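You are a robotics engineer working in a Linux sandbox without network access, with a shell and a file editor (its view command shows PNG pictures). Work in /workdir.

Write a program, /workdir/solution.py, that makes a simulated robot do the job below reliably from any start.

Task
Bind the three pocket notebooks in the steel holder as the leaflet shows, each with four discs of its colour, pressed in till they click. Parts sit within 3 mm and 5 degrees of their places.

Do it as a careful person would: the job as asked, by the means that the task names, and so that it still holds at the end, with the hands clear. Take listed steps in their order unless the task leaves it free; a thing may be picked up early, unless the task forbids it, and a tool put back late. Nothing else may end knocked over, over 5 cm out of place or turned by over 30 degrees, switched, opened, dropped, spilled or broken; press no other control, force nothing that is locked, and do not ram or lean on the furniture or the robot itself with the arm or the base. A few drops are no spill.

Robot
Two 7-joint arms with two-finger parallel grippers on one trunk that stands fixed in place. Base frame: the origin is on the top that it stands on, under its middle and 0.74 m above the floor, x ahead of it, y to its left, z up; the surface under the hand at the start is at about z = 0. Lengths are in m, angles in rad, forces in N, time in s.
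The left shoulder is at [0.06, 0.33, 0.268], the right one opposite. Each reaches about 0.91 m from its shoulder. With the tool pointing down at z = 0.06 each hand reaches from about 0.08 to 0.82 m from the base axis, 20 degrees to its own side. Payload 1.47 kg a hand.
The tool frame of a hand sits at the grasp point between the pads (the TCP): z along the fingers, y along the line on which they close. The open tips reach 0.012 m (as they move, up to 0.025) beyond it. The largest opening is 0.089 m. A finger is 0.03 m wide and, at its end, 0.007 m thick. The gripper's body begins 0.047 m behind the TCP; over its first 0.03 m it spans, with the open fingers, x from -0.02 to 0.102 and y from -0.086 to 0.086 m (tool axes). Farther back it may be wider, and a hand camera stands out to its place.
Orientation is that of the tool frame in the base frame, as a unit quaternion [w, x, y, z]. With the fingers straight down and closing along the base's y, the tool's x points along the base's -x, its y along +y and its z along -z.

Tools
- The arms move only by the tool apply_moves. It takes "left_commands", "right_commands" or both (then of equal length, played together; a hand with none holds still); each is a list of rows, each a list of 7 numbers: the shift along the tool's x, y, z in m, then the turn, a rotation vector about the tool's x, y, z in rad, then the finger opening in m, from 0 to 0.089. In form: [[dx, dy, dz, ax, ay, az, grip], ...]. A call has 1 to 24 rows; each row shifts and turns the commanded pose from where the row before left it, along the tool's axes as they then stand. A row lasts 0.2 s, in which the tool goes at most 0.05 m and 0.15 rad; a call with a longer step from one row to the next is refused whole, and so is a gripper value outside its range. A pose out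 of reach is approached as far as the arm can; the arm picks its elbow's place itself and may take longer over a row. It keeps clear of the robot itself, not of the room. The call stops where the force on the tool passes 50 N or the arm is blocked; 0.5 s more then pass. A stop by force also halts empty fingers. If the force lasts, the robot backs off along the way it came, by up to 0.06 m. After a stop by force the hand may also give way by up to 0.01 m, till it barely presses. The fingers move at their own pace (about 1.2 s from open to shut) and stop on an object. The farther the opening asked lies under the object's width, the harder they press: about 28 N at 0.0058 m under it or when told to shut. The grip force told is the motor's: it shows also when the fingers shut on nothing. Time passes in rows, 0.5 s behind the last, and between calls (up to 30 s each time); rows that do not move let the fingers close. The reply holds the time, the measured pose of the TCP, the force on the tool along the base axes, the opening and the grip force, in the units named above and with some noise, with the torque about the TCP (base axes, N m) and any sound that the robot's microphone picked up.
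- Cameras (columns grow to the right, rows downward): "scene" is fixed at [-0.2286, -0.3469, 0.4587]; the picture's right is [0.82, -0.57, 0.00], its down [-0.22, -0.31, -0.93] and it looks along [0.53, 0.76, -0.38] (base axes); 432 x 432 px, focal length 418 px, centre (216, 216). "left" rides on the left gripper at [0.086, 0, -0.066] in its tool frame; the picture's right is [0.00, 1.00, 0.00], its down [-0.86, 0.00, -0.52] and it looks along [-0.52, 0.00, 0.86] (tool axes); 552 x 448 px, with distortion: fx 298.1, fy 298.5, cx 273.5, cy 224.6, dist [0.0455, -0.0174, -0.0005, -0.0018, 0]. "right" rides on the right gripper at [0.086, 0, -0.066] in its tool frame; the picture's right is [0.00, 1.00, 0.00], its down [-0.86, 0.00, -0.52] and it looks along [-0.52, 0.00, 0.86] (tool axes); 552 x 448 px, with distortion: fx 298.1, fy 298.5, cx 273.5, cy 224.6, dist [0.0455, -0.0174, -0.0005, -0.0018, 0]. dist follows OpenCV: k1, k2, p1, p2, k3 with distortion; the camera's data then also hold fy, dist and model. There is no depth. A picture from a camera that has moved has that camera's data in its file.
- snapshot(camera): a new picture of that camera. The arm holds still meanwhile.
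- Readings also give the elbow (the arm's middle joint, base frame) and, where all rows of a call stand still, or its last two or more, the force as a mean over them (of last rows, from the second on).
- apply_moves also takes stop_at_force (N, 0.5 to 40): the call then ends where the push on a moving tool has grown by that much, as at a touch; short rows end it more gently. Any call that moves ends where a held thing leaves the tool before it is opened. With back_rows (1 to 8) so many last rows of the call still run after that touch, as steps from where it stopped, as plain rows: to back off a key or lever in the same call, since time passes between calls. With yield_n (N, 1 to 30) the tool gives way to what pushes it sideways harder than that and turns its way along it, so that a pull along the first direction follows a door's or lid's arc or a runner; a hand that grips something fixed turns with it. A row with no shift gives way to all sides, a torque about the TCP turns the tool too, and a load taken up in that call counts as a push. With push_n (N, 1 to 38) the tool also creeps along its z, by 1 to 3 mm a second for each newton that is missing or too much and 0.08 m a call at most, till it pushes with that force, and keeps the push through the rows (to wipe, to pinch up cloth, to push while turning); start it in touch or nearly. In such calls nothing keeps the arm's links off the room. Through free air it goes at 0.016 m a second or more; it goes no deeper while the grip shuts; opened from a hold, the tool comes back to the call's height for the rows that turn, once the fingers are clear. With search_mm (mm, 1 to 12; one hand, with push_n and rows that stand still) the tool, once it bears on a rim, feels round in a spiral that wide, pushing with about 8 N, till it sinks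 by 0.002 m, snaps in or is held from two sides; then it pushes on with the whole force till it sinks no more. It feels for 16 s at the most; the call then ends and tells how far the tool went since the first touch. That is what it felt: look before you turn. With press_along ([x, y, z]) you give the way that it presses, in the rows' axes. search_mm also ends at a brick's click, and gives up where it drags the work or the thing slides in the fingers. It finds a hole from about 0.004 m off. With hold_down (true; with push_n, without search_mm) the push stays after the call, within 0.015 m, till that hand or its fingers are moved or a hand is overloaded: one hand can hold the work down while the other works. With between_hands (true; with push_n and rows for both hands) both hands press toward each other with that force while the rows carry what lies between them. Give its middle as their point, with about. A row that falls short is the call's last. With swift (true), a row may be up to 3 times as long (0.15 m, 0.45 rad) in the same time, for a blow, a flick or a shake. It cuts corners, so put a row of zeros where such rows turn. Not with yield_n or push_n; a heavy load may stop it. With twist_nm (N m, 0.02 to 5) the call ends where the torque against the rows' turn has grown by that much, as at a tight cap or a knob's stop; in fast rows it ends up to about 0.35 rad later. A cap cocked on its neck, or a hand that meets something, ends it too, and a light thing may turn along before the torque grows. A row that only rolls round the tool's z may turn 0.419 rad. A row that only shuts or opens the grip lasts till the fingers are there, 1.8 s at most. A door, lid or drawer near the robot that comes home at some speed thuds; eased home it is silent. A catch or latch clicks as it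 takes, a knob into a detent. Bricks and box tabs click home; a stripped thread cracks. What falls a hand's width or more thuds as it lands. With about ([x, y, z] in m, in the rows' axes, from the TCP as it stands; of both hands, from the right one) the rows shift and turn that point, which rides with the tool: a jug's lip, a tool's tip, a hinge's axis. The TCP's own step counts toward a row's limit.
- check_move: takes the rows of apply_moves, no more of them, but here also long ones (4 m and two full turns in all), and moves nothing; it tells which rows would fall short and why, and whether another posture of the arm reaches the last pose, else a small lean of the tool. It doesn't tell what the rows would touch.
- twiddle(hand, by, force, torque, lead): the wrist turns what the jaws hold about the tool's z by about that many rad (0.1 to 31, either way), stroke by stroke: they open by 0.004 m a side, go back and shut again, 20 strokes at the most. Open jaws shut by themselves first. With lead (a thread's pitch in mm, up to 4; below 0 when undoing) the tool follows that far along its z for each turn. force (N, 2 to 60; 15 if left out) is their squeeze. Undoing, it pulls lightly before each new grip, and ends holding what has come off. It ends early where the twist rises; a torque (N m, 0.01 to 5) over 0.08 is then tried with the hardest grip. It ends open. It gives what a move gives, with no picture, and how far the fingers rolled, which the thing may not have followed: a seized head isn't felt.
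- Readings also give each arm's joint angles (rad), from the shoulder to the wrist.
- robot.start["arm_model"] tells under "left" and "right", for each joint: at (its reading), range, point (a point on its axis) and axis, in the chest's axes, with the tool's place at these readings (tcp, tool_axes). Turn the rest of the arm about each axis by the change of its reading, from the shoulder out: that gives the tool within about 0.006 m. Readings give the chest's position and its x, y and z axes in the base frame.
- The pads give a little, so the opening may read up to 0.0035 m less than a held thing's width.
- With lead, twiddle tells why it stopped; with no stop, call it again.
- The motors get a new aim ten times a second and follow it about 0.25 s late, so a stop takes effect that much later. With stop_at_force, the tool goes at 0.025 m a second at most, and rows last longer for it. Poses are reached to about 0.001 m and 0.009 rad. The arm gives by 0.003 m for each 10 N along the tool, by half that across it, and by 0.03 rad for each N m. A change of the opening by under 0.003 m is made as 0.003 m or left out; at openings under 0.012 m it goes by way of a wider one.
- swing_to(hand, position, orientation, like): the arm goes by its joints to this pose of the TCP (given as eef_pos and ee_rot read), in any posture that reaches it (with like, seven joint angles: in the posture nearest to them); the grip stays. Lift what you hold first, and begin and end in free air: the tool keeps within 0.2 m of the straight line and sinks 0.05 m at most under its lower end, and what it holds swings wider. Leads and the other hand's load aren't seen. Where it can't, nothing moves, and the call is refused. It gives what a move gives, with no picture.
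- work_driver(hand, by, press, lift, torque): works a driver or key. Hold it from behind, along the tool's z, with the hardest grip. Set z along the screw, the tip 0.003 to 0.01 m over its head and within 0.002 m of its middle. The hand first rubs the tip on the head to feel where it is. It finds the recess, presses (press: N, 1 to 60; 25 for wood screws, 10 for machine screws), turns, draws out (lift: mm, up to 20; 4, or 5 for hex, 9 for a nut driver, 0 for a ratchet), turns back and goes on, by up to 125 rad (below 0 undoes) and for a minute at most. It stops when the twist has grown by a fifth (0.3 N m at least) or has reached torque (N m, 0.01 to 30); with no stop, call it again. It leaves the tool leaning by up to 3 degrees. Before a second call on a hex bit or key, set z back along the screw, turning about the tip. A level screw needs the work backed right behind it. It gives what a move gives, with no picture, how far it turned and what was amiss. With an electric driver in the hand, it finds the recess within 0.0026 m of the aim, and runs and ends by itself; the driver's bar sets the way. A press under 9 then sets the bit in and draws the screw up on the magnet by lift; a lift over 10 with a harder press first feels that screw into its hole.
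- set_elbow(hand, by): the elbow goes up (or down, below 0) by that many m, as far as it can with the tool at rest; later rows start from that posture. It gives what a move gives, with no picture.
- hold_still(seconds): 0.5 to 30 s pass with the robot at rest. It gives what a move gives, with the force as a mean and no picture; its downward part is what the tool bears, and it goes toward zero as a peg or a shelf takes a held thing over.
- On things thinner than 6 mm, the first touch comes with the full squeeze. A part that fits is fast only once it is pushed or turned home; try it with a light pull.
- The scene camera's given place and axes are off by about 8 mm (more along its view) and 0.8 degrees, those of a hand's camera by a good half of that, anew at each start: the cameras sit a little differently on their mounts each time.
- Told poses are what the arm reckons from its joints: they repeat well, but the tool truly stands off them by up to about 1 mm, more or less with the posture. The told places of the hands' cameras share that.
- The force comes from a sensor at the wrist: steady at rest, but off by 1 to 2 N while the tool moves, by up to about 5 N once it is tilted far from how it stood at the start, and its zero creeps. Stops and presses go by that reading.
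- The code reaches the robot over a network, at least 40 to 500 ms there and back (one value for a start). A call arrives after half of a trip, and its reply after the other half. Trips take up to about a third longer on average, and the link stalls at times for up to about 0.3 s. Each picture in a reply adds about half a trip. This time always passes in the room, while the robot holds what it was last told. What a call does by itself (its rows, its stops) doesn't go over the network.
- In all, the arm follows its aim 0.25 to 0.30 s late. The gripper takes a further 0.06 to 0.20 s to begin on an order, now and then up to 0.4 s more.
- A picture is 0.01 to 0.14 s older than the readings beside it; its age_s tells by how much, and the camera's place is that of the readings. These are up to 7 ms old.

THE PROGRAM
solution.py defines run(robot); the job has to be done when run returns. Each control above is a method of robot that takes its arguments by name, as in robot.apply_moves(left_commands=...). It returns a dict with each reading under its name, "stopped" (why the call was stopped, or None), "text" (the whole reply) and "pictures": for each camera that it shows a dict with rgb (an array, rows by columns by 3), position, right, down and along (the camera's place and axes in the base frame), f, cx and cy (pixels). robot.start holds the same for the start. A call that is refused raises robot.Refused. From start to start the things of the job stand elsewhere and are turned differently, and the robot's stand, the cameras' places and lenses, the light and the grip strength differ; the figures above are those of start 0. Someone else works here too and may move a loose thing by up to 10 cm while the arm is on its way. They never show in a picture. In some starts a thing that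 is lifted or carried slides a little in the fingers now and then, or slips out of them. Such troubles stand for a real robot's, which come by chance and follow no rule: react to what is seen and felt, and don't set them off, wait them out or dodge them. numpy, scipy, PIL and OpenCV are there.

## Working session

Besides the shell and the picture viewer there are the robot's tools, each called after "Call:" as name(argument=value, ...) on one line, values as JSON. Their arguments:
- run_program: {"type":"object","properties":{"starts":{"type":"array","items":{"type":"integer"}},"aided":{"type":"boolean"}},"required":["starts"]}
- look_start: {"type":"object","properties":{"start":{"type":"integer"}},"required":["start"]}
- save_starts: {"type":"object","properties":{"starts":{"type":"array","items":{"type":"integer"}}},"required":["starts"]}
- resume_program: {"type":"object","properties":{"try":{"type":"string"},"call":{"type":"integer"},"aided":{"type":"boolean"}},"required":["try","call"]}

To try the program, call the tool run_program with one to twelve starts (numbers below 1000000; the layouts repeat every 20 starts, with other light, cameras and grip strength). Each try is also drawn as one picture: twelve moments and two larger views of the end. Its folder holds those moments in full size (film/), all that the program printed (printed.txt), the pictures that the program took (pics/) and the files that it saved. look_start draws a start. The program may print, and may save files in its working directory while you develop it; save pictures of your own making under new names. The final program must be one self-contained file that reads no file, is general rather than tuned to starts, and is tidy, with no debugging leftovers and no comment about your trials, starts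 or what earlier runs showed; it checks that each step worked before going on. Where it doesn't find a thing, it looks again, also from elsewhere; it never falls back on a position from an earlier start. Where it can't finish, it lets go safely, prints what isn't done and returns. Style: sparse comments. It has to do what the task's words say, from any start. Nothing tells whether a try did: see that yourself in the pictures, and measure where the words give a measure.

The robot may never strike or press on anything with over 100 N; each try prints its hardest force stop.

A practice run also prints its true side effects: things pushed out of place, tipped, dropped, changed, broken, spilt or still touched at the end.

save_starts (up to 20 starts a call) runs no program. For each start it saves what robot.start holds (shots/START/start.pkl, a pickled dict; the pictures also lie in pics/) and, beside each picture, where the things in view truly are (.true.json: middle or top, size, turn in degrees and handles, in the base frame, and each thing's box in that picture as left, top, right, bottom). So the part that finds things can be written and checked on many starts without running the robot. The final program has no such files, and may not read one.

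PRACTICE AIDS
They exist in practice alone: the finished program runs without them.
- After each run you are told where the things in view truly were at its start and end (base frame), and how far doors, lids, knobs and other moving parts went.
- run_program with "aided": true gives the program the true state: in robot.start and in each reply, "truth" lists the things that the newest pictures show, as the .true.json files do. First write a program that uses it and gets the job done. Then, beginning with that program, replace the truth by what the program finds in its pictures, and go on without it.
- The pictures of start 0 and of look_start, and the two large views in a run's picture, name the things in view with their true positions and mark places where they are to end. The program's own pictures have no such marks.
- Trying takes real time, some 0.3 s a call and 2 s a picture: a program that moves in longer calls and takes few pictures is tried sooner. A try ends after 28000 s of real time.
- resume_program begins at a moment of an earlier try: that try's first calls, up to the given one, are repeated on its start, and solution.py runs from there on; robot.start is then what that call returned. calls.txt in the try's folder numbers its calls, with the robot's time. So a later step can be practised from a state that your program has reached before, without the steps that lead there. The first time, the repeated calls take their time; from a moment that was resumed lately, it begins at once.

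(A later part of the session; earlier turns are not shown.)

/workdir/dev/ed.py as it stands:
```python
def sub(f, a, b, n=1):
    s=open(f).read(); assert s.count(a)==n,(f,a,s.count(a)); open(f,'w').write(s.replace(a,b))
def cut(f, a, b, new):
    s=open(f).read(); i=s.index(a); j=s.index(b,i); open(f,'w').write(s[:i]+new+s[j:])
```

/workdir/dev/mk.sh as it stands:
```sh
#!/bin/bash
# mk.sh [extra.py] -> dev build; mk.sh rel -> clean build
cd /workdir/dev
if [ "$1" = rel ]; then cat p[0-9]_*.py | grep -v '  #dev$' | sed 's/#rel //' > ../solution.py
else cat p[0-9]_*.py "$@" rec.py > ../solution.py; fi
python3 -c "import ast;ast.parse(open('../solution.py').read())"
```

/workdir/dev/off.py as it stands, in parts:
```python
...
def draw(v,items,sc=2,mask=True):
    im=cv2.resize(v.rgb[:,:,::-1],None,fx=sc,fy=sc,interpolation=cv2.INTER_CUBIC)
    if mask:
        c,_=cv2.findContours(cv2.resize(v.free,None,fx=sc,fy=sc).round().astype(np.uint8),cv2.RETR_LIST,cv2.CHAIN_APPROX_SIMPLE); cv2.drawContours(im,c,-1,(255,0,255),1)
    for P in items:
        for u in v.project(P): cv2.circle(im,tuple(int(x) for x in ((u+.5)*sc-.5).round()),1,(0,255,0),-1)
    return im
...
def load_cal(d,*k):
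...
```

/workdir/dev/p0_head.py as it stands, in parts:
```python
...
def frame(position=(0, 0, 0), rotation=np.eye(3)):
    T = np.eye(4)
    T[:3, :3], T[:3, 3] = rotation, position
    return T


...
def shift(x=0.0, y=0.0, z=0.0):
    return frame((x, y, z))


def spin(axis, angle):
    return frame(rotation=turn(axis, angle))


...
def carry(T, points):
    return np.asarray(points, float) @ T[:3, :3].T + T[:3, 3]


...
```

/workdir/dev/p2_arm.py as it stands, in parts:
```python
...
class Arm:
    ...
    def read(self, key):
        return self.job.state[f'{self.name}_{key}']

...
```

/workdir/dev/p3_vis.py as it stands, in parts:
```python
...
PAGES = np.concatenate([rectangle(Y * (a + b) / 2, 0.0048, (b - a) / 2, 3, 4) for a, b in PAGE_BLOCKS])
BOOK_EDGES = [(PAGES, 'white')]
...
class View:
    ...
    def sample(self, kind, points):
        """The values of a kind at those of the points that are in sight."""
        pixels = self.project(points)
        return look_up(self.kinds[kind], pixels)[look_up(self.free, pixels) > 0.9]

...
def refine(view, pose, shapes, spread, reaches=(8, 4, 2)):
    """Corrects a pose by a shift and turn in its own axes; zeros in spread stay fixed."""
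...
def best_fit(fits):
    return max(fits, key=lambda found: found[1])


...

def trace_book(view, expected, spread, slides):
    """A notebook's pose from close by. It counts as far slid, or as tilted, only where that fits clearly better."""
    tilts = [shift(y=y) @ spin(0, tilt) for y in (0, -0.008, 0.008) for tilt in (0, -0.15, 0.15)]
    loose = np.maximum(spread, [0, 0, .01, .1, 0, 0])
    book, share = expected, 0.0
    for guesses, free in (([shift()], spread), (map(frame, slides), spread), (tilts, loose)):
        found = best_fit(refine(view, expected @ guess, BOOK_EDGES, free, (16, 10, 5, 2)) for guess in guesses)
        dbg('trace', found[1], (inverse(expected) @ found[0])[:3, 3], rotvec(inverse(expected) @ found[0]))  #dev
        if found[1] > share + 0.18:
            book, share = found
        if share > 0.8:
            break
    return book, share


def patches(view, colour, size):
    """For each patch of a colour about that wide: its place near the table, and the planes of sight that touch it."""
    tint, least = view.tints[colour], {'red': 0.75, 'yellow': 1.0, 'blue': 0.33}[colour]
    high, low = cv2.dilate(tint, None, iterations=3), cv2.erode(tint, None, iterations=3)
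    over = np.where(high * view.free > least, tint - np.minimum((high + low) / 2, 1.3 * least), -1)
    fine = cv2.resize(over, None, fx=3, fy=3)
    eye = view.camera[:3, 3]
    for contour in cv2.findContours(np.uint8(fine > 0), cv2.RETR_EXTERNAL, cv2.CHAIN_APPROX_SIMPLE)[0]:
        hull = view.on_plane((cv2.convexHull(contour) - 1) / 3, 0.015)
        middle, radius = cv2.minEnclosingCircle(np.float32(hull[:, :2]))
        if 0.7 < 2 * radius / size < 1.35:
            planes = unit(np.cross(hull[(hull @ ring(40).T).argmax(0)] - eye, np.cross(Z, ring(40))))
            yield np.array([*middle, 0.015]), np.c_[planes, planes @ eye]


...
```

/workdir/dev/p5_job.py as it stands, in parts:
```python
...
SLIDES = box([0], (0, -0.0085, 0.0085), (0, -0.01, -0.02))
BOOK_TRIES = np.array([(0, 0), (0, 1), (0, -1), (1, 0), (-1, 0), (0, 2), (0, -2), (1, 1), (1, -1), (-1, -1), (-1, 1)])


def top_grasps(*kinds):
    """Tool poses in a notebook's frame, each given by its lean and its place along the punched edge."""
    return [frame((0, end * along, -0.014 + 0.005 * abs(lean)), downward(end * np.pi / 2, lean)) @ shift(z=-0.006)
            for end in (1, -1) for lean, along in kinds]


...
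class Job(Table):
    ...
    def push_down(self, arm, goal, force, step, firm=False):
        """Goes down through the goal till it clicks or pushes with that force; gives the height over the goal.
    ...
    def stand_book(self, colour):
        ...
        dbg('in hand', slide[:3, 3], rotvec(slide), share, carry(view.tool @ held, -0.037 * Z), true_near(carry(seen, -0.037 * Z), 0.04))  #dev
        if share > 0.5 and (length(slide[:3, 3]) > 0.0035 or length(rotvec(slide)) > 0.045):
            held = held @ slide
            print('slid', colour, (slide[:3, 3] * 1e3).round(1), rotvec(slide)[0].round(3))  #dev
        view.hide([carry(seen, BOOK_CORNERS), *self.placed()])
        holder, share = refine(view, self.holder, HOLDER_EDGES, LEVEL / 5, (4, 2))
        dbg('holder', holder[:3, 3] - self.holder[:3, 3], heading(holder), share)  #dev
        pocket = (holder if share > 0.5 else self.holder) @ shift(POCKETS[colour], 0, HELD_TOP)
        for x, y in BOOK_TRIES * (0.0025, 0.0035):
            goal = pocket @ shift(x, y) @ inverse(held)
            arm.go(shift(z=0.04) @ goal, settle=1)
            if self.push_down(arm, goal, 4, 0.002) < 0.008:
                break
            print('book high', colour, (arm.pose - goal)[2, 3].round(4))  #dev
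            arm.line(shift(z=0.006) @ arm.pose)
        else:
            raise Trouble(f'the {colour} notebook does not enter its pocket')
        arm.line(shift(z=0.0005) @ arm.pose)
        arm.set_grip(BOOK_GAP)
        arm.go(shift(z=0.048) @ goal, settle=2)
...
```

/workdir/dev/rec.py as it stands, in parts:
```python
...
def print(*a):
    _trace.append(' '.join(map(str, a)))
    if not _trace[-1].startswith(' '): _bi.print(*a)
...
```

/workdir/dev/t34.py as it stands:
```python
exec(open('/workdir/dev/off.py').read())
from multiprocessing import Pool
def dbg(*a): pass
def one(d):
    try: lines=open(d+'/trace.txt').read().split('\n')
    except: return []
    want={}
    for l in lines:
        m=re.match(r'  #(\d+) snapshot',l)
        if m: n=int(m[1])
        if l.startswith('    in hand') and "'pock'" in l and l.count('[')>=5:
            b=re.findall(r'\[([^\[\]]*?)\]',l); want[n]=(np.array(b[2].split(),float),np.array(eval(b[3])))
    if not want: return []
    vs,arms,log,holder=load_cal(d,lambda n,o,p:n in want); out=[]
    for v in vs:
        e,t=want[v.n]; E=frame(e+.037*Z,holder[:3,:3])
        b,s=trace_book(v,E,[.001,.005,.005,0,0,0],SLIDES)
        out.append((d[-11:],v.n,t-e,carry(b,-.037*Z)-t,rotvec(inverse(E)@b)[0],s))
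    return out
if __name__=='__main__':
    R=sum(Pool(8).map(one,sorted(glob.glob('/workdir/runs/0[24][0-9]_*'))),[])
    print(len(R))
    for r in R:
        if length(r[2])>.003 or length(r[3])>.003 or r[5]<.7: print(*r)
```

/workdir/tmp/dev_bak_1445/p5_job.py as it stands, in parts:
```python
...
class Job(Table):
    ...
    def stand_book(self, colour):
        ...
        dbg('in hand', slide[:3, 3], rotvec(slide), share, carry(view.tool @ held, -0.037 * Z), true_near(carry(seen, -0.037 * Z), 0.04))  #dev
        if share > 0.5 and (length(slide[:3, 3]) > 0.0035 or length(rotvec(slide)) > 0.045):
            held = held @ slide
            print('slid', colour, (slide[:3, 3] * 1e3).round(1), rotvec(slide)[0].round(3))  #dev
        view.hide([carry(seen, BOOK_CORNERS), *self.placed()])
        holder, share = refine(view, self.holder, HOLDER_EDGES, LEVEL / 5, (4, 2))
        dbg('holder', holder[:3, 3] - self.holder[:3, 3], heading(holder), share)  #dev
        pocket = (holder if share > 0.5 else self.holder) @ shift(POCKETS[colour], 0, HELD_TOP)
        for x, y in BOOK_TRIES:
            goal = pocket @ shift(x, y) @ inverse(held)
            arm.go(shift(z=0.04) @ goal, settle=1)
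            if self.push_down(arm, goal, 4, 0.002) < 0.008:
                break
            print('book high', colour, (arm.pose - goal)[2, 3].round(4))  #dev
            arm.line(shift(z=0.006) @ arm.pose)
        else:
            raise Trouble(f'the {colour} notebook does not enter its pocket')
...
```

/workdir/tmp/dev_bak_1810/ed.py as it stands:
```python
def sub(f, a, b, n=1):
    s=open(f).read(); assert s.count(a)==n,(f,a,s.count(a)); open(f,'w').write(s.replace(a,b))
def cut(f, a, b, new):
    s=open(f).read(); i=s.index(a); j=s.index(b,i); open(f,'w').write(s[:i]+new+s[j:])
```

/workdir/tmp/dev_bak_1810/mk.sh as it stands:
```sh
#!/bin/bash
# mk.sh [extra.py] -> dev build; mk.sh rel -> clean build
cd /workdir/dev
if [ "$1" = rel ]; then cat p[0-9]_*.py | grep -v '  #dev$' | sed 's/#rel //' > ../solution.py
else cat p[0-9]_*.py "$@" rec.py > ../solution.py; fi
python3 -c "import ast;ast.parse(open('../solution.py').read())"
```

```bash
cd /workdir/dev; cat > /tmp/e.py <<'EOF'
exec(open('/workdir/dev/ed.py').read())
cut('p3_vis.py','def trace_book(','def patches(','''def trace_book(view, expected, spread, slides):
    """A notebook's pose from close by. It counts as far slid, or as tilted, only where that fits clearly better."""
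    def trace(guesses, free):
        return best_fit(refine(view, guess, BOOK_EDGES, free, (16, 10, 5, 2)) for guess in guesses)

    plain = trace([expected], spread)
    if plain[1] > 0.8:
        return plain
    slid = trace([expected @ frame(slide) for slide in slides], spread)
    tilts = [shift(y=y) @ spin(0, tilt) for y in (0, -0.008, 0.008) for tilt in (0, -0.15, 0.15)]
    tilted = trace(np.r_[expected @ tilts, slid[0] @ tilts], np.maximum(spread, [0, 0, 0.01, 0.1, 0, 0]))
    dbg('trace', plain[1], slid[1], tilted[1])  #dev
    return (plain, slid, tilted)[np.argmax([plain[1], slid[1] - 0.15, tilted[1] - 0.19])]


''')
EOF
python3 /tmp/e.py; sed -i 's/or r\[5\]<.7/or abs(r[4])>.01/' t34.py; python3 t34.py
```

```text
172
020_start21 54 [-0.001  -0.0001 -0.0051] [0.0006 0.0006 0.0002] 0.0 0.8947368421052632
020_start28 69 [ 0.0016  0.0011 -0.0042] [-0.002  -0.0009  0.0011] 0.0 0.6190476190476191
021_start16 49 [-0.0007  0.0254  0.0002] [-0.0003 -0.0264  0.0005] 0.0 0.46511627906976744
021_start16 151 [ 0.0006 -0.0263 -0.0002] [-0.0001  0.0007  0.0003] 0.007195331559299348 0.775
021_start16 215 [ 0.0001 -0.0256  0.0001] [-0.0003 -0.      0.0003] 0.0074510868114805165 0.7142857142857143
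021_start16 280 [ 0.0001 -0.0258  0.0005] [-0.0005  0.0257 -0.0002] 0.0 0.37777777777777777
023_start15 183 [-0.0006 -0.0274 -0.0041] [0.0005 0.0246 0.0006] 0.0 0.5217391304347826
023_start15 260 [-0.0018  0.0245 -0.0042] [ 0.0014 -0.0018  0.001 ] 0.0 0.825
024_start16 74 [-0.0002  0.0007 -0.0007] [-0.0002 -0.0023  0.0021] 0.0 0.5882352941176471
027_start30 71 [0.     0.0012 0.    ] [-0.0007  0.0011 -0.0007] 0.020070488266227277 0.8928571428571429
027_start31 51 [ 0.0004  0.0004 -0.0061] [ 0.0001 -0.0006  0.0003] 0.0 0.7619047619047619
027_start37 53 [ 0.001  -0.0006 -0.0039] [-0.0009  0.0001  0.0002] 0.0 0.8181818181818182
043_start54 52 [ 0.0006 -0.0014 -0.019 ] [-0.0006 -0.0006  0.0003] 0.0 0.8666666666666667
043_start54 125 [ 0.0008  0.0022 -0.0078] [-0.0011  0.0001  0.    ] 0.0 0.8292682926829268
043_start59 51 [-0.0002  0.0254  0.    ] [ 0.0004 -0.0269  0.0012] 0.0 0.7
043_start63 31 [ 0.0004  0.0004 -0.0188] [ 0.0002 -0.0005  0.0002] 0.0 1.0
043_start63 147 [-0.0007 -0.001  -0.004 ] [ 0.     -0.0004  0.0007] 0.0 0.7727272727272727
045_start54 72 [ 0.0003  0.0001 -0.0052] [-0.0001  0.0004 -0.0001] 0.0 0.9512195121951219
046_start69 71 [-0.001   0.0007  0.    ] [ 0.0008  0.0108 -0.0044] 0.11565457513275186 0.8333333333333334
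046_start72 31 [-0.0008 -0.0044 -0.0141] [ 0.0004  0.0007 -0.0024] -0.13979721273464776 0.72
046_start72 114 [ 0.0002 -0.005   0.0072] [-0.0001  0.0005 -0.0016] -0.10662253208424434 0.8444444444444444
046_start73 62 [-0.0003  0.0003 -0.0112] [ 0.0009 -0.0012  0.0006] -0.022682311194379922 0.8958333333333334
```

```bash
cd /workdir/dev; cat > t36.py <<'EOF'
exec(open('/workdir/dev/off.py').read())
ims=[]
for run,n in (('046_start69',71),('046_start72',31),('043_start58',31)):
    d='/workdir/runs/'+run; L=open(d+'/trace.txt').read().split('\n'); i=next(i for i,l in enumerate(L) if l.startswith('  #%d snap'%n)); l=next(l for l in L[i:] if l.startswith('    in hand'))
    b=re.findall(r'\[([^\[\]]*?)\]',l); e=np.array(b[2].split(),float)
    vs,arms,log,holder=load_cal(d,lambda k,o,p:k==n); v=vs[0]; E=frame(e+.037*Z,holder[:3,:3]); sp=[.001,.005,.005,0,0,0]
    a=refine(v,E,BOOK_EDGES,sp,(16,10,5,2)); t=trace_book(v,E,sp,SLIDES)
    for P,s in (a,t):
        pts=carry(P,PAGES[:,0]); print(run,s,len(v.sample('pale',pts)))
        ims.append(draw(v,[pts],2)[100:896,330:780])
cv2.imwrite('/workdir/tmp/a.png',cv2.resize(np.hstack(ims),None,fx=.72,fy=.72,interpolation=cv2.INTER_AREA))
EOF
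python3 t36.py
```

```text
    trace 0.6428571428571429 0.6428571428571429 0.8333333333333334
046_start69 0.6428571428571429 28
046_start69 0.8333333333333334 24
    trace 0.23529411764705882 0.6153846153846154 0.72
046_start72 0.23529411764705882 49
046_start72 0.72 50
    trace 0.52 0.52 0.6938775510204082
043_start58 0.52 50
043_start58 0.52 50
```

View /workdir/tmp/a.png

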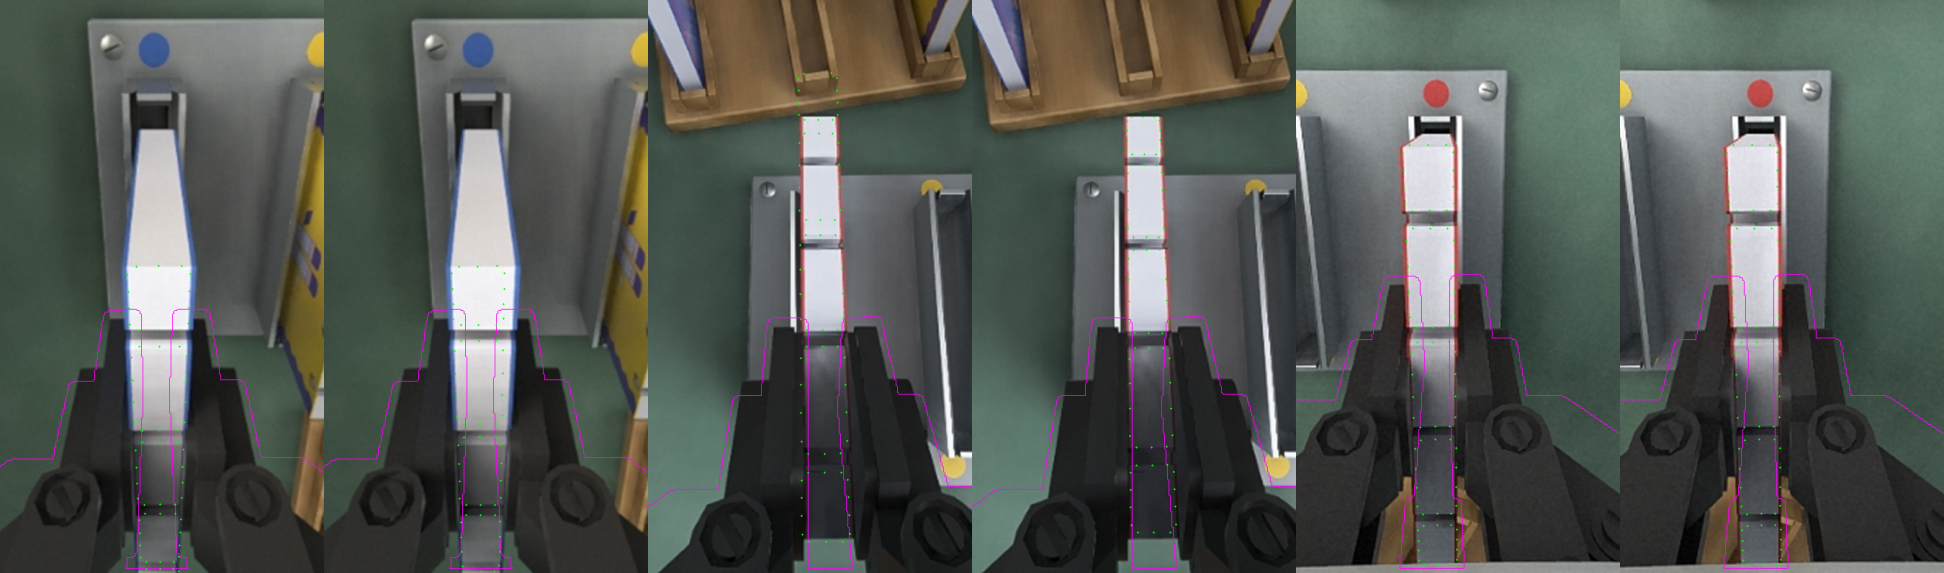

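```bash
cd /workdir/dev; cat > /tmp/e.py <<'EOF'
exec(open('/workdir/dev/ed.py').read())
sub('p3_vis.py','''    return (plain, slid, tilted)[np.argmax([plain[1], slid[1] - 0.15, tilted[1] - 0.19])]
''','''    chance = (1 + len(view.sample('pale', carry(expected, PAGES[:, 0])))) ** -0.5
    return (plain, slid, tilted)[np.argmax([plain[1], slid[1] - chance, tilted[1] - 1.3 * chance])]
''')
cut('p5_job.py','BOOK_TRIES = ','\n\n\ndef top_grasps','''BOOK_TRIES = np.array([(0, 0), (0, 1), (0, -1), (1, 0), (-1, 0), (0, 2), (0, -2), (0, 3), (0, -3),
                       (1, 1), (1, -1), (-1, -1), (-1, 1)]) * (0.0025, 0.0035)''')
sub('p5_job.py','in BOOK_TRIES * (0.0025, 0.0035):','in BOOK_TRIES:')
sub('p5_job.py','self.push_down(arm, goal, 4, 0.002) < 0.008','self.push_down(arm, goal, 4, 0.002) < 0.01')
EOF
python3 /tmp/e.py; python3 t34.py | grep -v "^02[13]"; ./mk.sh
```

```text
172
020_start21 54 [-0.001  -0.0001 -0.0051] [0.0006 0.0006 0.0002] 0.0 0.8947368421052632
020_start28 69 [ 0.0016  0.0011 -0.0042] [-0.002  -0.0009  0.0011] 0.0 0.6190476190476191
024_start16 74 [-0.0002  0.0007 -0.0007] [-0.0002 -0.0023  0.0021] 0.0 0.5882352941176471
027_start31 51 [ 0.0004  0.0004 -0.0061] [ 0.0001 -0.0006  0.0003] 0.0 0.7619047619047619
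027_start37 53 [ 0.001  -0.0006 -0.0039] [-0.0009  0.0001  0.0002] 0.0 0.8181818181818182
043_start54 52 [ 0.0006 -0.0014 -0.019 ] [-0.0006 -0.0006  0.0003] 0.0 0.8666666666666667
043_start54 125 [ 0.0008  0.0022 -0.0078] [-0.0011  0.0001  0.    ] 0.0 0.8292682926829268
043_start59 51 [-0.0002  0.0254  0.    ] [ 0.0004 -0.0269  0.0012] 0.0 0.7
043_start63 31 [ 0.0004  0.0004 -0.0188] [ 0.0002 -0.0005  0.0002] 0.0 1.0
043_start63 147 [-0.0007 -0.001  -0.004 ] [ 0.     -0.0004  0.0007] 0.0 0.7727272727272727
045_start54 72 [ 0.0003  0.0001 -0.0052] [-0.0001  0.0004 -0.0001] 0.0 0.9512195121951219
046_start72 31 [-0.0008 -0.0044 -0.0141] [ 0.0004  0.0007 -0.0024] -0.13979721273464776 0.72
046_start72 114 [ 0.0002 -0.005   0.0072] [-0.0001  0.0005 -0.0016] -0.10662253208424434 0.8444444444444444
046_start73 62 [-0.0003  0.0003 -0.0112] [ 0.0009 -0.0012  0.0006] -0.022682311194379922 0.8958333333333334
```

Call:
run_program(starts=[76,77,78,79,80,81,82,83,84,85,86,87], aided=true)

```text
start 76: the program ran to its end; ended at 491 s after 356 calls; force stops 0; side effects: none; picture: runs/047_start76/film.png
truly, at the start (base frame, m): pocket notebook middle [0.261, 0.5, 0.049], turned -72.0 degrees; pocket notebook middle [0.323, 0.52, 0.049], turned -72.0 degrees; binding disc middle [0.253, 0.085, 0.026], turned -76.0 degrees; binding disc middle [0.28, -0.026, 0.026], turned -76.0 degrees; binding disc middle [0.331, 0.026, 0.026], turned -76.0 degrees; binding disc middle [0.382, 0.077, 0.026], turned -76.0 degrees; binding disc middle [0.271, 0.011, 0.026], turned -76.0 degrees; binding disc middle [0.313, 0.1, 0.026], turned -76.0 degrees; binding disc middle [0.34, -0.011, 0.026], turned -76.0 degrees; binding disc middle [0.373, 0.114, 0.026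], turned -76.0 degrees; binding disc middle [0.262, 0.048, 0.026], turned -76.0 degrees; binding disc middle [0.322, 0.063, 0.026], turned -76.0 degrees; binding disc middle [0.391, 0.04, 0.026], turned -76.0 degrees; binding disc middle [0.4, 0.003, 0.026], turned -76.0 degrees; disc rack middle [0.325, 0.044, 0.01], turned -76.0 degrees; leaflet middle [0.584, 0.311, 0.133], turned -103.0 degrees
truly, at the end (base frame, m): pocket notebook middle [0.272, 0.275, 0.045], turned -90.0 degrees; pocket notebook middle [0.337, 0.275, 0.045], turned -90.0 degrees; pocket notebook middle [0.402, 0.275, 0.045], turned -90.0 degrees; binding disc middle [0.272, 0.288, 0.088], turned -90.0 degrees; binding disc middle [0.272, 0.262, 0.088], turned -90.0 degrees; binding disc middle [0.272, 0.237, 0.088], turned -90.0 degrees; binding disc middle [0.272, 0.313, 0.088], turned 90.0 degrees; binding disc middle [0.337, 0.287, 0.088], turned -90.0 degrees; binding disc middle [0.336, 0.236, 0.088], turned -90.0 degrees; binding disc middle [0.337, 0.262, 0.088], turned -90.0 degrees; binding disc middle [0.337, 0.313, 0.088], turned -90.0 degrees; binding disc middle [0.402, 0.313, 0.088], turned -90.0 degrees; binding disc middle [0.402, 0.237, 0.088], turned -90.0 degrees; binding disc middle [0.402, 0.263, 0.088], turned -90.0 degrees; binding disc middle [0.402, 0.288, 0.088], turned -90.0 degrees; short punch pin middle [0.402, -0.357, 0.03], turned -90.0 degrees
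all three notebooks are bound

start 77: the program ran to its end; ended at 476 s after 367 calls; force stops 0; side effects: none; picture: runs/047_start77/film.png
truly, at the start (base frame, m): pocket notebook middle [0.165, 0.132, 0.049], turned -63.0 degrees; pocket notebook middle [0.223, 0.161, 0.049], turned -63.0 degrees; pocket notebook middle [0.107, 0.102, 0.049], turned -63.0 degrees; binding disc middle [0.186, -0.337, 0.026], turned -78.0 degrees; binding disc middle [0.239, -0.287, 0.026], turned -78.0 degrees; binding disc middle [0.291, -0.237, 0.026], turned -78.0 degrees; binding disc middle [0.178, -0.3, 0.026], turned -78.0 degrees; binding disc middle [0.222, -0.213, 0.026], turned -78.0 degrees; binding disc middle [0.247, -0.324, 0.026], turned -78.0 degrees; binding disc middle [0.283, -0.2, 0.026], turned -78.0 degrees; binding disc middle [0.17, -0.263, 0.026], turned -78.0 degrees; binding disc middle [0.23, -0.25, 0.026], turned -78.0 degrees; binding disc middle [0.299, -0.274, 0.026], turned -78.0 degrees; binding disc middle [0.307, -0.311, 0.026], turned -78.0 degrees; leaflet middle [0.532, 0.039, 0.133], turned -94.0 degrees; short punch pin middle [0.352, -0.549, 0.03], turned -90.0 degrees
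truly, at the end (base frame, m): pocket notebook middle [0.222, -0.025, 0.045], turned -90.0 degrees; pocket notebook middle [0.287, -0.026, 0.045], turned -90.0 degrees; pocket notebook middle [0.352, -0.024, 0.045], turned -90.0 degrees; binding disc middle [0.287, 0.013, 0.088], turned -90.0 degrees; binding disc middle [0.287, -0.038, 0.088], turned -90.0 degrees; binding disc middle [0.287, -0.013, 0.088], turned -90.0 degrees; binding disc middle [0.287, -0.064, 0.088], turned -90.0 degrees; binding disc middle [0.352, 0.014, 0.088], turned 90.0 degrees; binding disc middle [0.352, -0.012, 0.088], turned -90.0 degrees; binding disc middle [0.352, -0.062, 0.088], turned 90.0 degrees; binding disc middle [0.352, -0.037, 0.088], turned 90.0 degrees; short punch pin middle [0.352, -0.549, 0.03], turned -90.0 degrees; long punch pin middle [0.352, -0.585, 0.032], turned -90.0 degrees; long punch pin middle [0.352, -0.621, 0.032], turned -90.0 degrees; urethane buffer middle [0.297, -0.47, 0.02], turned -90.0 degrees; brass spacer middle [0.237, -0.47, 0.021], turned -90.0 degrees
all three notebooks are bound

start 78: the program ran to its end; ended at 500 s after 366 calls; force stops 0; side effects: none; picture: runs/047_start78/film.png
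truly, at the start (base frame, m): pocket notebook middle [0.237, 0.292, 0.049], turned -115.0 degrees; pocket notebook middle [0.296, 0.265, 0.049], turned -115.0 degrees; pocket notebook middle [0.178, 0.32, 0.049], turned -115.0 degrees; binding disc middle [0.106, -0.073, 0.026], turned -82.0 degrees; binding disc middle [0.121, -0.186, 0.026], turned -82.0 degrees; binding disc middle [0.178, -0.14, 0.026], turned -82.0 degrees; binding disc middle [0.234, -0.094, 0.026], turned -82.0 degrees; binding disc middle [0.116, -0.148, 0.026], turned -82.0 degrees; binding disc middle [0.168, -0.065, 0.026], turned -82.0 degrees; binding disc middle [0.183, -0.178, 0.026], turned -82.0 degrees; binding disc middle [0.229, -0.057, 0.026], turned -82.0 degrees; binding disc middle [0.111, -0.111, 0.026], turned -82.0 degrees; binding disc middle [0.173, -0.103, 0.026], turned -82.0 degrees; binding disc middle [0.239, -0.132, 0.026], turned -82.0 degrees; binding disc middle [0.244, -0.17, 0.026], turned -82.0 degrees; leaflet middle [0.555, -0.022, 0.133], turned -75.0 degrees
truly, at the end (base frame, m): pocket notebook middle [0.222, 0.074, 0.045], turned -90.0 degrees; pocket notebook middle [0.287, 0.074, 0.045], turned -90.0 degrees; pocket notebook middle [0.352, 0.074, 0.045], turned -90.0 degrees; binding disc middle [0.222, 0.087, 0.088], turned -90.0 degrees; binding disc middle [0.221, 0.113, 0.088], turned -90.0 degrees; binding disc middle [0.222, 0.062, 0.088], turned -90.0 degrees; binding disc middle [0.222, 0.036, 0.088], turned -90.0 degrees; binding disc middle [0.287, 0.113, 0.088], turned -89.0 degrees; binding disc middle [0.287, 0.062, 0.088], turned -90.0 degrees; binding disc middle [0.287, 0.087, 0.088], turned -90.0 degrees; binding disc middle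 [0.287, 0.036, 0.088], turned -90.0 degrees; binding disc middle [0.352, 0.113, 0.088], turned -90.0 degrees; binding disc middle [0.352, 0.087, 0.088], turned -90.0 degrees; binding disc middle [0.352, 0.036, 0.088], turned 90.0 degrees; binding disc middle [0.352, 0.062, 0.088], turned -90.0 degrees; short punch pin middle [0.352, -0.449, 0.03], turned -90.0 degrees
all three notebooks are bound

start 79: the program ran to its end; ended at 450 s after 350 calls; force stops 0; side effects: none; picture: runs/047_start79/film.png
truly, at the start (base frame, m): pocket notebook middle [0.19, 0.482, 0.049], turned -64.0 degrees; pocket notebook middle [0.248, 0.511, 0.049], turned -64.0 degrees; pocket notebook middle [0.131, 0.453, 0.049], turned -64.0 degrees; binding disc middle [0.19, 0.178, 0.026], turned -104.0 degrees; binding disc middle [0.162, 0.068, 0.026], turned -104.0 degrees; binding disc middle [0.232, 0.089, 0.026], turned -104.0 degrees; binding disc middle [0.301, 0.111, 0.026], turned -104.0 degrees; binding disc middle [0.172, 0.105, 0.026], turned -104.0 degrees; binding disc middle [0.251, 0.163, 0.026], turned -104.0 degrees; binding disc middle [0.222, 0.053, 0.026], turned -104.0 degrees; binding disc middle [0.311, 0.148, 0.026], turned -104.0 degrees; binding disc middle [0.181, 0.142, 0.026], turned -104.0 degrees; binding disc middle [0.241, 0.126, 0.026], turned -104.0 degrees; binding disc middle [0.292, 0.074, 0.026], turned -104.0 degrees; binding disc middle [0.282, 0.037, 0.026], turned -104.0 degrees; thumb nut middle [0.357, -0.06, 0.017], turned 90.0 degrees
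truly, at the end (base frame, m): pocket notebook middle [0.222, 0.324, 0.045], turned -90.0 degrees; pocket notebook middle [0.287, 0.324, 0.045], turned -90.0 degrees; pocket notebook middle [0.352, 0.324, 0.045], turned -90.0 degrees; binding disc middle [0.222, 0.362, 0.088], turned -90.0 degrees; binding disc middle [0.222, 0.337, 0.088], turned -90.0 degrees; binding disc middle [0.222, 0.312, 0.088], turned -90.0 degrees; binding disc middle [0.222, 0.286, 0.088], turned -90.0 degrees; binding disc middle [0.287, 0.363, 0.088], turned -89.0 degrees; binding disc middle [0.287, 0.337, 0.088], turned -89.0 degrees; binding disc middle [0.287, 0.312, 0.088], turned -90.0 degrees; binding disc middle [0.287, 0.286, 0.088], turned -90.0 degrees; binding disc middle [0.352, 0.363, 0.088], turned 91.0 degrees; binding disc middle [0.352, 0.337, 0.088], turned 90.0 degrees; binding disc middle [0.352, 0.286, 0.088], turned -90.0 degrees; binding disc middle [0.352, 0.312, 0.088], turned 90.0 degrees; short punch pin middle [0.352, -0.307, 0.03], turned -90.0 degrees
all three notebooks are bound

start 80: the program ran to its end; ended at 742 s after 482 calls; force stops 0; side effects: none; picture: runs/047_start80/film.png
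truly, at the start (base frame, m): pocket notebook middle [0.219, 0.567, 0.049], turned -68.0 degrees; pocket notebook middle [0.279, 0.591, 0.049], turned -68.0 degrees; binding disc middle [0.174, 0.129, 0.026], turned -64.0 degrees; binding disc middle [0.224, 0.026, 0.026], turned -64.0 degrees; binding disc middle [0.263, 0.087, 0.026], turned -64.0 degrees; binding disc middle [0.303, 0.148, 0.026], turned -64.0 degrees; binding disc middle [0.207, 0.06, 0.026], turned -64.0 degrees; binding disc middle [0.23, 0.156, 0.026], turned -64.0 degrees; binding disc middle [0.28, 0.053, 0.026], turned -64.0 degrees; binding disc middle [0.286, 0.182, 0.026], turned -64.0 degrees; binding disc middle [0.191, 0.094, 0.026], turned -64.0 degrees; binding disc middle [0.247, 0.121, 0.026], turned -64.0 degrees; binding disc middle [0.319, 0.114, 0.026], turned -64.0 degrees; binding disc middle [0.335, 0.08, 0.026], turned -64.0 degrees; thumb nut middle [0.307, -0.06, 0.017], turned 90.0 degrees; disc rack middle [0.254, 0.104, 0.01], turned -64.0 degrees
truly, at the end (base frame, m): pocket notebook middle [0.172, 0.325, 0.045], turned -90.0 degrees; pocket notebook middle [0.237, 0.325, 0.045], turned -90.0 degrees; pocket notebook middle [0.302, 0.325, 0.045], turned -90.0 degrees; binding disc middle [0.172, 0.338, 0.088], turned -90.0 degrees; binding disc middle [0.172, 0.312, 0.088], turned -90.0 degrees; binding disc middle [0.172, 0.287, 0.088], turned -90.0 degrees; binding disc middle [0.172, 0.363, 0.088], turned -90.0 degrees; binding disc middle [0.237, 0.338, 0.088], turned -89.0 degrees; binding disc middle [0.237, 0.363, 0.088], turned -90.0 degrees; binding disc middle [0.237, 0.312, 0.088], turned -90.0 degrees; binding disc middle [0.237, 0.287, 0.088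], turned -90.0 degrees; binding disc middle [0.302, 0.313, 0.088], turned -90.0 degrees; binding disc middle [0.302, 0.287, 0.088], turned -90.0 degrees; binding disc middle [0.302, 0.338, 0.088], turned -90.0 degrees; binding disc middle [0.302, 0.363, 0.088], turned 90.0 degrees; short punch pin middle [0.302, -0.307, 0.03], turned -90.0 degrees
slid blue [ -0.2  -0.1 -25. ] -0.031
setback: the left hand lost its part
stray red [0.3299 0.19   0.0011] tilt 0 share 1.00 [('bind', [0.33, 0.19, 0.003], 44.0, 90)]
ways 0 5 5 [('right', np.float64(0.54))] #218
setback: the right hand lost its part
setback: the right hand lost its part
all three notebooks are bound

start 81: the program ran to its end; ended at 464 s after 347 calls; force stops 0; side effects: none; picture: runs/047_start81/film.png
truly, at the start (base frame, m): pocket notebook middle [0.335, 0.575, 0.049], turned -62.0 degrees; pocket notebook middle [0.392, 0.606, 0.049], turned -62.0 degrees; pocket notebook middle [0.278, 0.545, 0.049], turned -62.0 degrees; binding disc middle [0.316, 0.223, 0.026], turned -106.0 degrees; binding disc middle [0.286, 0.113, 0.026], turned -106.0 degrees; binding disc middle [0.356, 0.133, 0.026], turned -106.0 degrees; binding disc middle [0.425, 0.153, 0.026], turned -106.0 degrees; binding disc middle [0.296, 0.15, 0.026], turned -106.0 degrees; binding disc middle [0.376, 0.206, 0.026], turned -106.0 degrees; binding disc middle [0.345, 0.096, 0.026], turned -106.0 degrees; binding disc middle [0.436, 0.19, 0.026], turned -106.0 degrees; binding disc middle [0.306, 0.186, 0.026], turned -106.0 degrees; binding disc middle [0.366, 0.17, 0.026], turned -106.0 degrees; binding disc middle [0.415, 0.116, 0.026], turned -106.0 degrees; binding disc middle [0.405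, 0.08, 0.026], turned -106.0 degrees; thumb nut middle [0.407, -0.01, 0.017], turned 90.0 degrees
truly, at the end (base frame, m): pocket notebook middle [0.272, 0.375, 0.045], turned -90.0 degrees; pocket notebook middle [0.337, 0.376, 0.045], turned -90.0 degrees; pocket notebook middle [0.402, 0.375, 0.045], turned -90.0 degrees; binding disc middle [0.272, 0.363, 0.088], turned -90.0 degrees; binding disc middle [0.272, 0.388, 0.088], turned -90.0 degrees; binding disc middle [0.272, 0.337, 0.088], turned -90.0 degrees; binding disc middle [0.272, 0.413, 0.088], turned -90.0 degrees; binding disc middle [0.337, 0.388, 0.088], turned -89.0 degrees; binding disc middle [0.337, 0.337, 0.088], turned -90.0 degrees; binding disc middle [0.337, 0.363, 0.088], turned -90.0 degrees; binding disc middle [0.337, 0.414, 0.088], turned -90.0 degrees; binding disc middle [0.402, 0.362, 0.088], turned -90.0 degrees; binding disc middle [0.402, 0.337, 0.088], turned -90.0 degrees; binding disc middle [0.401, 0.413, 0.088], turned 90.0 degrees; binding disc middle [0.402, 0.388, 0.088], turned -90.0 degrees; short punch pin middle [0.402, -0.257, 0.03], turned -90.0 degrees
all three notebooks are bound

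start 82: the program ran to its end; ended at 436 s after 348 calls; force stops 0; side effects: none; picture: runs/047_start82/film.png
truly, at the start (base frame, m): pocket notebook middle [0.271, 0.533, 0.049], turned -72.0 degrees; pocket notebook middle [0.332, 0.554, 0.049], turned -72.0 degrees; pocket notebook middle [0.209, 0.513, 0.049], turned -72.0 degrees; binding disc middle [0.207, 0.168, 0.026], turned -83.0 degrees; binding disc middle [0.222, 0.055, 0.026], turned -83.0 degrees; binding disc middle [0.279, 0.1, 0.026], turned -83.0 degrees; binding disc middle [0.335, 0.146, 0.026], turned -83.0 degrees; binding disc middle [0.217, 0.093, 0.026], turned -83.0 degrees; binding disc middle [0.269, 0.176, 0.026], turned -83.0 degrees; binding disc middle [0.283, 0.063, 0.026], turned -83.0 degrees; binding disc middle [0.33, 0.184, 0.026], turned -83.0 degrees; binding disc middle [0.212, 0.13, 0.026], turned -83.0 degrees; binding disc middle [0.274, 0.138, 0.026], turned -83.0 degrees; binding disc middle [0.34, 0.108, 0.026], turned -83.0 degrees; binding disc middle [0.345, 0.071, 0.026], turned -83.0 degrees; thumb nut middle [0.407, -0.06, 0.017], turned 90.0 degrees
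truly, at the end (base frame, m): pocket notebook middle [0.272, 0.326, 0.045], turned -90.0 degrees; pocket notebook middle [0.337, 0.325, 0.045], turned -90.0 degrees; pocket notebook middle [0.401, 0.324, 0.045], turned -90.0 degrees; binding disc middle [0.272, 0.364, 0.088], turned -90.0 degrees; binding disc middle [0.272, 0.338, 0.088], turned -90.0 degrees; binding disc middle [0.272, 0.313, 0.088], turned -90.0 degrees; binding disc middle [0.272, 0.288, 0.088], turned -90.0 degrees; binding disc middle [0.337, 0.364, 0.088], turned -90.0 degrees; binding disc middle [0.337, 0.338, 0.088], turned -90.0 degrees; binding disc middle [0.337, 0.313, 0.088], turned -90.0 degrees; binding disc middle [0.337, 0.287, 0.088], turned -90.0 degrees; binding disc middle [0.401, 0.363, 0.088], turned -90.0 degrees; binding disc middle [0.401, 0.337, 0.088], turned -90.0 degrees; binding disc middle [0.401, 0.286, 0.088], turned -90.0 degrees; binding disc middle [0.401, 0.312, 0.088], turned -90.0 degrees; short punch pin middle [0.402, -0.307, 0.03], turned -90.0 degrees
all three notebooks are bound

start 83: the program ran to its end; ended at 474 s after 368 calls; force stops 0; side effects: none; picture: runs/047_start83/film.png
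truly, at the start (base frame, m): pocket notebook middle [0.333, 0.293, 0.049], turned -81.0 degrees; pocket notebook middle [0.397, 0.303, 0.049], turned -81.0 degrees; pocket notebook middle [0.269, 0.282, 0.049], turned -81.0 degrees; binding disc middle [0.189, -0.045, 0.026], turned -128.0 degrees; binding disc middle [0.119, -0.136, 0.026], turned -128.0 degrees; binding disc middle [0.191, -0.143, 0.026], turned -128.0 degrees; binding disc middle [0.264, -0.151, 0.026], turned -128.0 degrees; binding disc middle [0.142, -0.105, 0.026], turned -128.0 degrees; binding disc middle [0.238, -0.083, 0.026], turned -128.0 degrees; binding disc middle [0.168, -0.173, 0.026], turned -128.0 degrees; binding disc middle [0.287, -0.121, 0.026], turned -128.0 degrees; binding disc middle [0.165, -0.075, 0.026], turned -128.0 degrees; binding disc middle [0.215, -0.113, 0.026], turned -128.0 degrees; binding disc middle [0.241, -0.181, 0.026], turned -128.0 degrees; binding disc middle [0.217, -0.211, 0.026], turned -128.0 degrees; leaflet middle [0.577, 0.016, 0.133], turned -94.0 degrees
truly, at the end (base frame, m): pocket notebook middle [0.222, 0.074, 0.045], turned -90.0 degrees; pocket notebook middle [0.287, 0.074, 0.045], turned -90.0 degrees; pocket notebook middle [0.352, 0.074, 0.045], turned -90.0 degrees; binding disc middle [0.222, 0.036, 0.088], turned -90.0 degrees; binding disc middle [0.222, 0.087, 0.088], turned -90.0 degrees; binding disc middle [0.222, 0.062, 0.088], turned -90.0 degrees; binding disc middle [0.222, 0.113, 0.088], turned -90.0 degrees; binding disc middle [0.287, 0.062, 0.088], turned -90.0 degrees; binding disc middle [0.287, 0.036, 0.088], turned -90.0 degrees; binding disc middle [0.287, 0.113, 0.088], turned -90.0 degrees; binding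 disc middle [0.287, 0.087, 0.088], turned -90.0 degrees; binding disc middle [0.352, 0.036, 0.088], turned 90.0 degrees; binding disc middle [0.352, 0.062, 0.088], turned -90.0 degrees; binding disc middle [0.352, 0.087, 0.088], turned -90.0 degrees; binding disc middle [0.352, 0.113, 0.088], turned -90.0 degrees; short punch pin middle [0.352, -0.449, 0.03], turned -90.0 degrees
all three notebooks are bound

start 84: the program ran to its end; ended at 457 s after 351 calls; force stops 0; side effects: none; picture: runs/047_start84/film.png
truly, at the start (base frame, m): pocket notebook middle [0.306, 0.195, 0.049], turned -83.0 degrees; pocket notebook middle [0.371, 0.203, 0.049], turned -83.0 degrees; pocket notebook middle [0.242, 0.188, 0.049], turned -83.0 degrees; binding disc middle [0.151, -0.181, 0.026], turned -74.0 degrees; binding disc middle [0.182, -0.291, 0.026], turned -74.0 degrees; binding disc middle [0.231, -0.237, 0.026], turned -74.0 degrees; binding disc middle [0.28, -0.184, 0.026], turned -74.0 degrees; binding disc middle [0.171, -0.254, 0.026], turned -74.0 degrees; binding disc middle [0.21, -0.164, 0.026], turned -74.0 degrees; binding disc middle [0.241, -0.274, 0.026], turned -74.0 degrees; binding disc middle [0.27, -0.147, 0.026], turned -74.0 degrees; binding disc middle [0.161, -0.218, 0.026], turned -74.0 degrees; binding disc middle [0.221, -0.201, 0.026], turned -74.0 degrees; binding disc middle [0.291, -0.221, 0.026], turned -74.0 degrees; binding disc middle [0.301, -0.257, 0.026], turned -74.0 degrees; leaflet middle [0.543, -0.15, 0.133], turned -79.0 degrees
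truly, at the end (base frame, m): pocket notebook middle [0.222, -0.026, 0.045], turned -90.0 degrees; pocket notebook middle [0.287, -0.025, 0.045], turned -90.0 degrees; pocket notebook middle [0.352, -0.026, 0.045], turned -90.0 degrees; binding disc middle [0.222, -0.013, 0.088], turned -90.0 degrees; binding disc middle [0.222, 0.013, 0.088], turned -90.0 degrees; binding disc middle [0.222, -0.038, 0.088], turned -90.0 degrees; binding disc middle [0.222, -0.064, 0.088], turned -89.0 degrees; binding disc middle [0.287, 0.013, 0.088], turned -89.0 degrees; binding disc middle [0.287, -0.038, 0.088], turned -90.0 degrees; binding disc middle [0.287, -0.012, 0.088], turned -90.0 degrees; binding disc middle [0.287, -0.063, 0.088], turned -90.0 degrees; binding disc middle [0.352, 0.013, 0.088], turned -90.0 degrees; binding disc middle [0.352, -0.013, 0.088], turned -90.0 degrees; binding disc middle [0.352, -0.064, 0.088], turned 90.0 degrees; binding disc middle [0.352, -0.038, 0.088], turned 90.0 degrees; short punch pin middle [0.352, -0.549, 0.03], turned -90.0 degrees
all three notebooks are bound

start 85: the program ran to its end; ended at 655 s after 496 calls; force stops 0; side effects: none; picture: runs/047_start85/film.png
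truly, at the start (base frame, m): pocket notebook middle [0.295, 0.265, 0.049], turned -74.0 degrees; pocket notebook middle [0.357, 0.283, 0.049], turned -74.0 degrees; pocket notebook middle [0.232, 0.247, 0.049], turned -74.0 degrees; binding disc middle [0.128, -0.041, 0.026], turned -92.0 degrees; binding disc middle [0.123, -0.155, 0.026], turned -92.0 degrees; binding disc middle [0.187, -0.12, 0.026], turned -92.0 degrees; binding disc middle [0.25, -0.084, 0.026], turned -92.0 degrees; binding disc middle [0.125, -0.117, 0.026], turned -92.0 degrees; binding disc middle [0.19, -0.044, 0.026], turned -92.0 degrees; binding disc middle [0.185, -0.158, 0.026], turned -92.0 degrees; binding disc middle [0.252, -0.046, 0.026], turned -92.0 degrees; binding disc middle [0.126, -0.079, 0.026], turned -92.0 degrees; binding disc middle [0.188, -0.082, 0.026], turned -92.0 degrees; binding disc middle [0.249, -0.122, 0.026], turned -92.0 degrees; binding disc middle [0.247, -0.16, 0.026], turned -92.0 degrees; leaflet middle [0.562, -0.037, 0.133], turned -88.0 degrees
truly, at the end (base frame, m): pocket notebook middle [0.222, 0.075, 0.045], turned -90.0 degrees; pocket notebook middle [0.287, 0.075, 0.045], turned -90.0 degrees; pocket notebook middle [0.352, 0.075, 0.045], turned -90.0 degrees; binding disc middle [0.222, 0.088, 0.088], turned -90.0 degrees; binding disc middle [0.222, 0.113, 0.088], turned 90.0 degrees; binding disc middle [0.222, 0.037, 0.088], turned -90.0 degrees; binding disc middle [0.222, 0.062, 0.088], turned -90.0 degrees; binding disc middle [0.287, 0.087, 0.088], turned -90.0 degrees; binding disc middle [0.287, 0.062, 0.088], turned -90.0 degrees; binding disc middle [0.287, 0.113, 0.088], turned -90.0 degrees; binding disc middle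 [0.287, 0.037, 0.088], turned -90.0 degrees; binding disc middle [0.352, 0.113, 0.088], turned -90.0 degrees; binding disc middle [0.352, 0.062, 0.088], turned -90.0 degrees; binding disc middle [0.352, 0.037, 0.088], turned 90.0 degrees; binding disc middle [0.352, 0.088, 0.088], turned -90.0 degrees; short punch pin middle [0.352, -0.449, 0.03], turned -90.0 degrees
slid blue [ 0.2 -2.5 -5.2] 0.0
no click 0.0066 [ 0.0007 -0.001 ] [('bind', [0.227, 0.112, 0.087], -89.0, 12)]
no click 0.0065 [ 0.0013 -0.0009] [('bind', [0.227, 0.113, 0.087], -90.0, 13)]
no click 0.0146 [ 0.0005 -0.0004] [('bind', [0.227, 0.11, 0.095], -90.0, 13)]
no click 0.0063 [ 0.0004 -0.0006] [('bind', [0.227, 0.114, 0.087], -89.0, 13)]
no click 0.0142 [ 0.0003 -0.0008] [('bind', [0.227, 0.108, 0.095], -90.0, 13)]
setback: the disc does not click in
setback: the red disc is not where it was
stray red [ 0.1248 -0.1439  0.021 ] tilt 1 share 0.96 [('bind', [0.125, -0.144, 0.022], -152.0, 90)]
ways 0 18 18 [('left', np.float64(0.58))] #259
setback: the left hand lost its part
all three notebooks are bound

start 86: the program ran to its end; ended at 596 s after 367 calls; force stops 0; side effects: none; picture: runs/047_start86/film.png
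truly, at the start (base frame, m): pocket notebook middle [0.322, 0.265, 0.049], turned -84.0 degrees; pocket notebook middle [0.387, 0.272, 0.049], turned -84.0 degrees; pocket notebook middle [0.258, 0.259, 0.049], turned -84.0 degrees; binding disc middle [0.124, -0.128, 0.026], turned -59.0 degrees; binding disc middle [0.183, -0.226, 0.026], turned -59.0 degrees; binding disc middle [0.216, -0.161, 0.026], turned -59.0 degrees; binding disc middle [0.249, -0.096, 0.026], turned -59.0 degrees; binding disc middle [0.163, -0.193, 0.026], turned -59.0 degrees; binding disc middle [0.177, -0.096, 0.026], turned -59.0 degrees; binding disc middle [0.236, -0.194, 0.026], turned -59.0 degrees; binding disc middle [0.23, -0.064, 0.026], turned -59.0 degrees; binding disc middle [0.143, -0.161, 0.026], turned -59.0 degrees; binding disc middle [0.196, -0.129, 0.026], turned -59.0 degrees; binding disc middle [0.269, -0.129, 0.026], turned -59.0 degrees; binding disc middle [0.289, -0.161, 0.026], turned -59.0 degrees; thumb nut middle [0.357, -0.31, 0.017], turned 90.0 degrees
truly, at the end (base frame, m): pocket notebook middle [0.222, 0.074, 0.045], turned -90.0 degrees; pocket notebook middle [0.287, 0.074, 0.045], turned -90.0 degrees; pocket notebook middle [0.352, 0.074, 0.045], turned -90.0 degrees; binding disc middle [0.222, 0.087, 0.088], turned -90.0 degrees; binding disc middle [0.222, 0.113, 0.088], turned -90.0 degrees; binding disc middle [0.222, 0.062, 0.088], turned -90.0 degrees; binding disc middle [0.222, 0.036, 0.088], turned -90.0 degrees; binding disc middle [0.287, 0.113, 0.088], turned -90.0 degrees; binding disc middle [0.287, 0.087, 0.088], turned -90.0 degrees; binding disc middle [0.287, 0.062, 0.088], turned -90.0 degrees; binding disc middle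 [0.287, 0.036, 0.088], turned -90.0 degrees; binding disc middle [0.351, 0.113, 0.088], turned 90.0 degrees; binding disc middle [0.352, 0.087, 0.088], turned -90.0 degrees; binding disc middle [0.352, 0.036, 0.088], turned -90.0 degrees; binding disc middle [0.352, 0.062, 0.088], turned -90.0 degrees; short punch pin middle [0.352, -0.449, 0.03], turned -90.0 degrees
slid yellow [-1.1  0.1 -5.9] 0.0
all three notebooks are bound

start 87: the program ran to its end; ended at 600 s after 358 calls; force stops 0; side effects: none; picture: runs/047_start87/film.png
truly, at the start (base frame, m): pocket notebook middle [0.368, 0.549, 0.049], turned -83.0 degrees; pocket notebook middle [0.432, 0.557, 0.049], turned -83.0 degrees; pocket notebook middle [0.303, 0.541, 0.049], turned -83.0 degrees; binding disc middle [0.197, 0.188, 0.026], turned -106.0 degrees; binding disc middle [0.166, 0.078, 0.026], turned -106.0 degrees; binding disc middle [0.236, 0.098, 0.026], turned -106.0 degrees; binding disc middle [0.306, 0.118, 0.026], turned -106.0 degrees; binding disc middle [0.176, 0.115, 0.026], turned -106.0 degrees; binding disc middle [0.256, 0.171, 0.026], turned -106.0 degrees; binding disc middle [0.226, 0.061, 0.026], turned -106.0 degrees; binding disc middle [0.316, 0.154, 0.026], turned -106.0 degrees; binding disc middle [0.186, 0.151, 0.026], turned -106.0 degrees; binding disc middle [0.246, 0.135, 0.026], turned -106.0 degrees; binding disc middle [0.296, 0.081, 0.026], turned -106.0 degrees; binding disc middle [0.285, 0.045, 0.026], turned -106.0 degrees; leaflet middle [0.577, 0.213, 0.133], turned -84.0 degrees
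truly, at the end (base frame, m): pocket notebook middle [0.272, 0.324, 0.045], turned -90.0 degrees; pocket notebook middle [0.337, 0.324, 0.045], turned -90.0 degrees; pocket notebook middle [0.402, 0.325, 0.045], turned -90.0 degrees; binding disc middle [0.272, 0.363, 0.088], turned -90.0 degrees; binding disc middle [0.272, 0.337, 0.088], turned -90.0 degrees; binding disc middle [0.272, 0.312, 0.088], turned 90.0 degrees; binding disc middle [0.272, 0.286, 0.088], turned -90.0 degrees; binding disc middle [0.337, 0.363, 0.088], turned -90.0 degrees; binding disc middle [0.337, 0.337, 0.088], turned -90.0 degrees; binding disc middle [0.337, 0.312, 0.088], turned -90.0 degrees; binding disc middle [0.337, 0.286, 0.088], turned -90.0 degrees; binding disc middle [0.402, 0.363, 0.088], turned -90.0 degrees; binding disc middle [0.402, 0.337, 0.088], turned -90.0 degrees; binding disc middle [0.402, 0.286, 0.088], turned -90.0 degrees; binding disc middle [0.402, 0.312, 0.088], turned -90.0 degrees; short punch pin middle [0.402, -0.307, 0.03], turned -90.0 degrees
all three notebooks are bound
```

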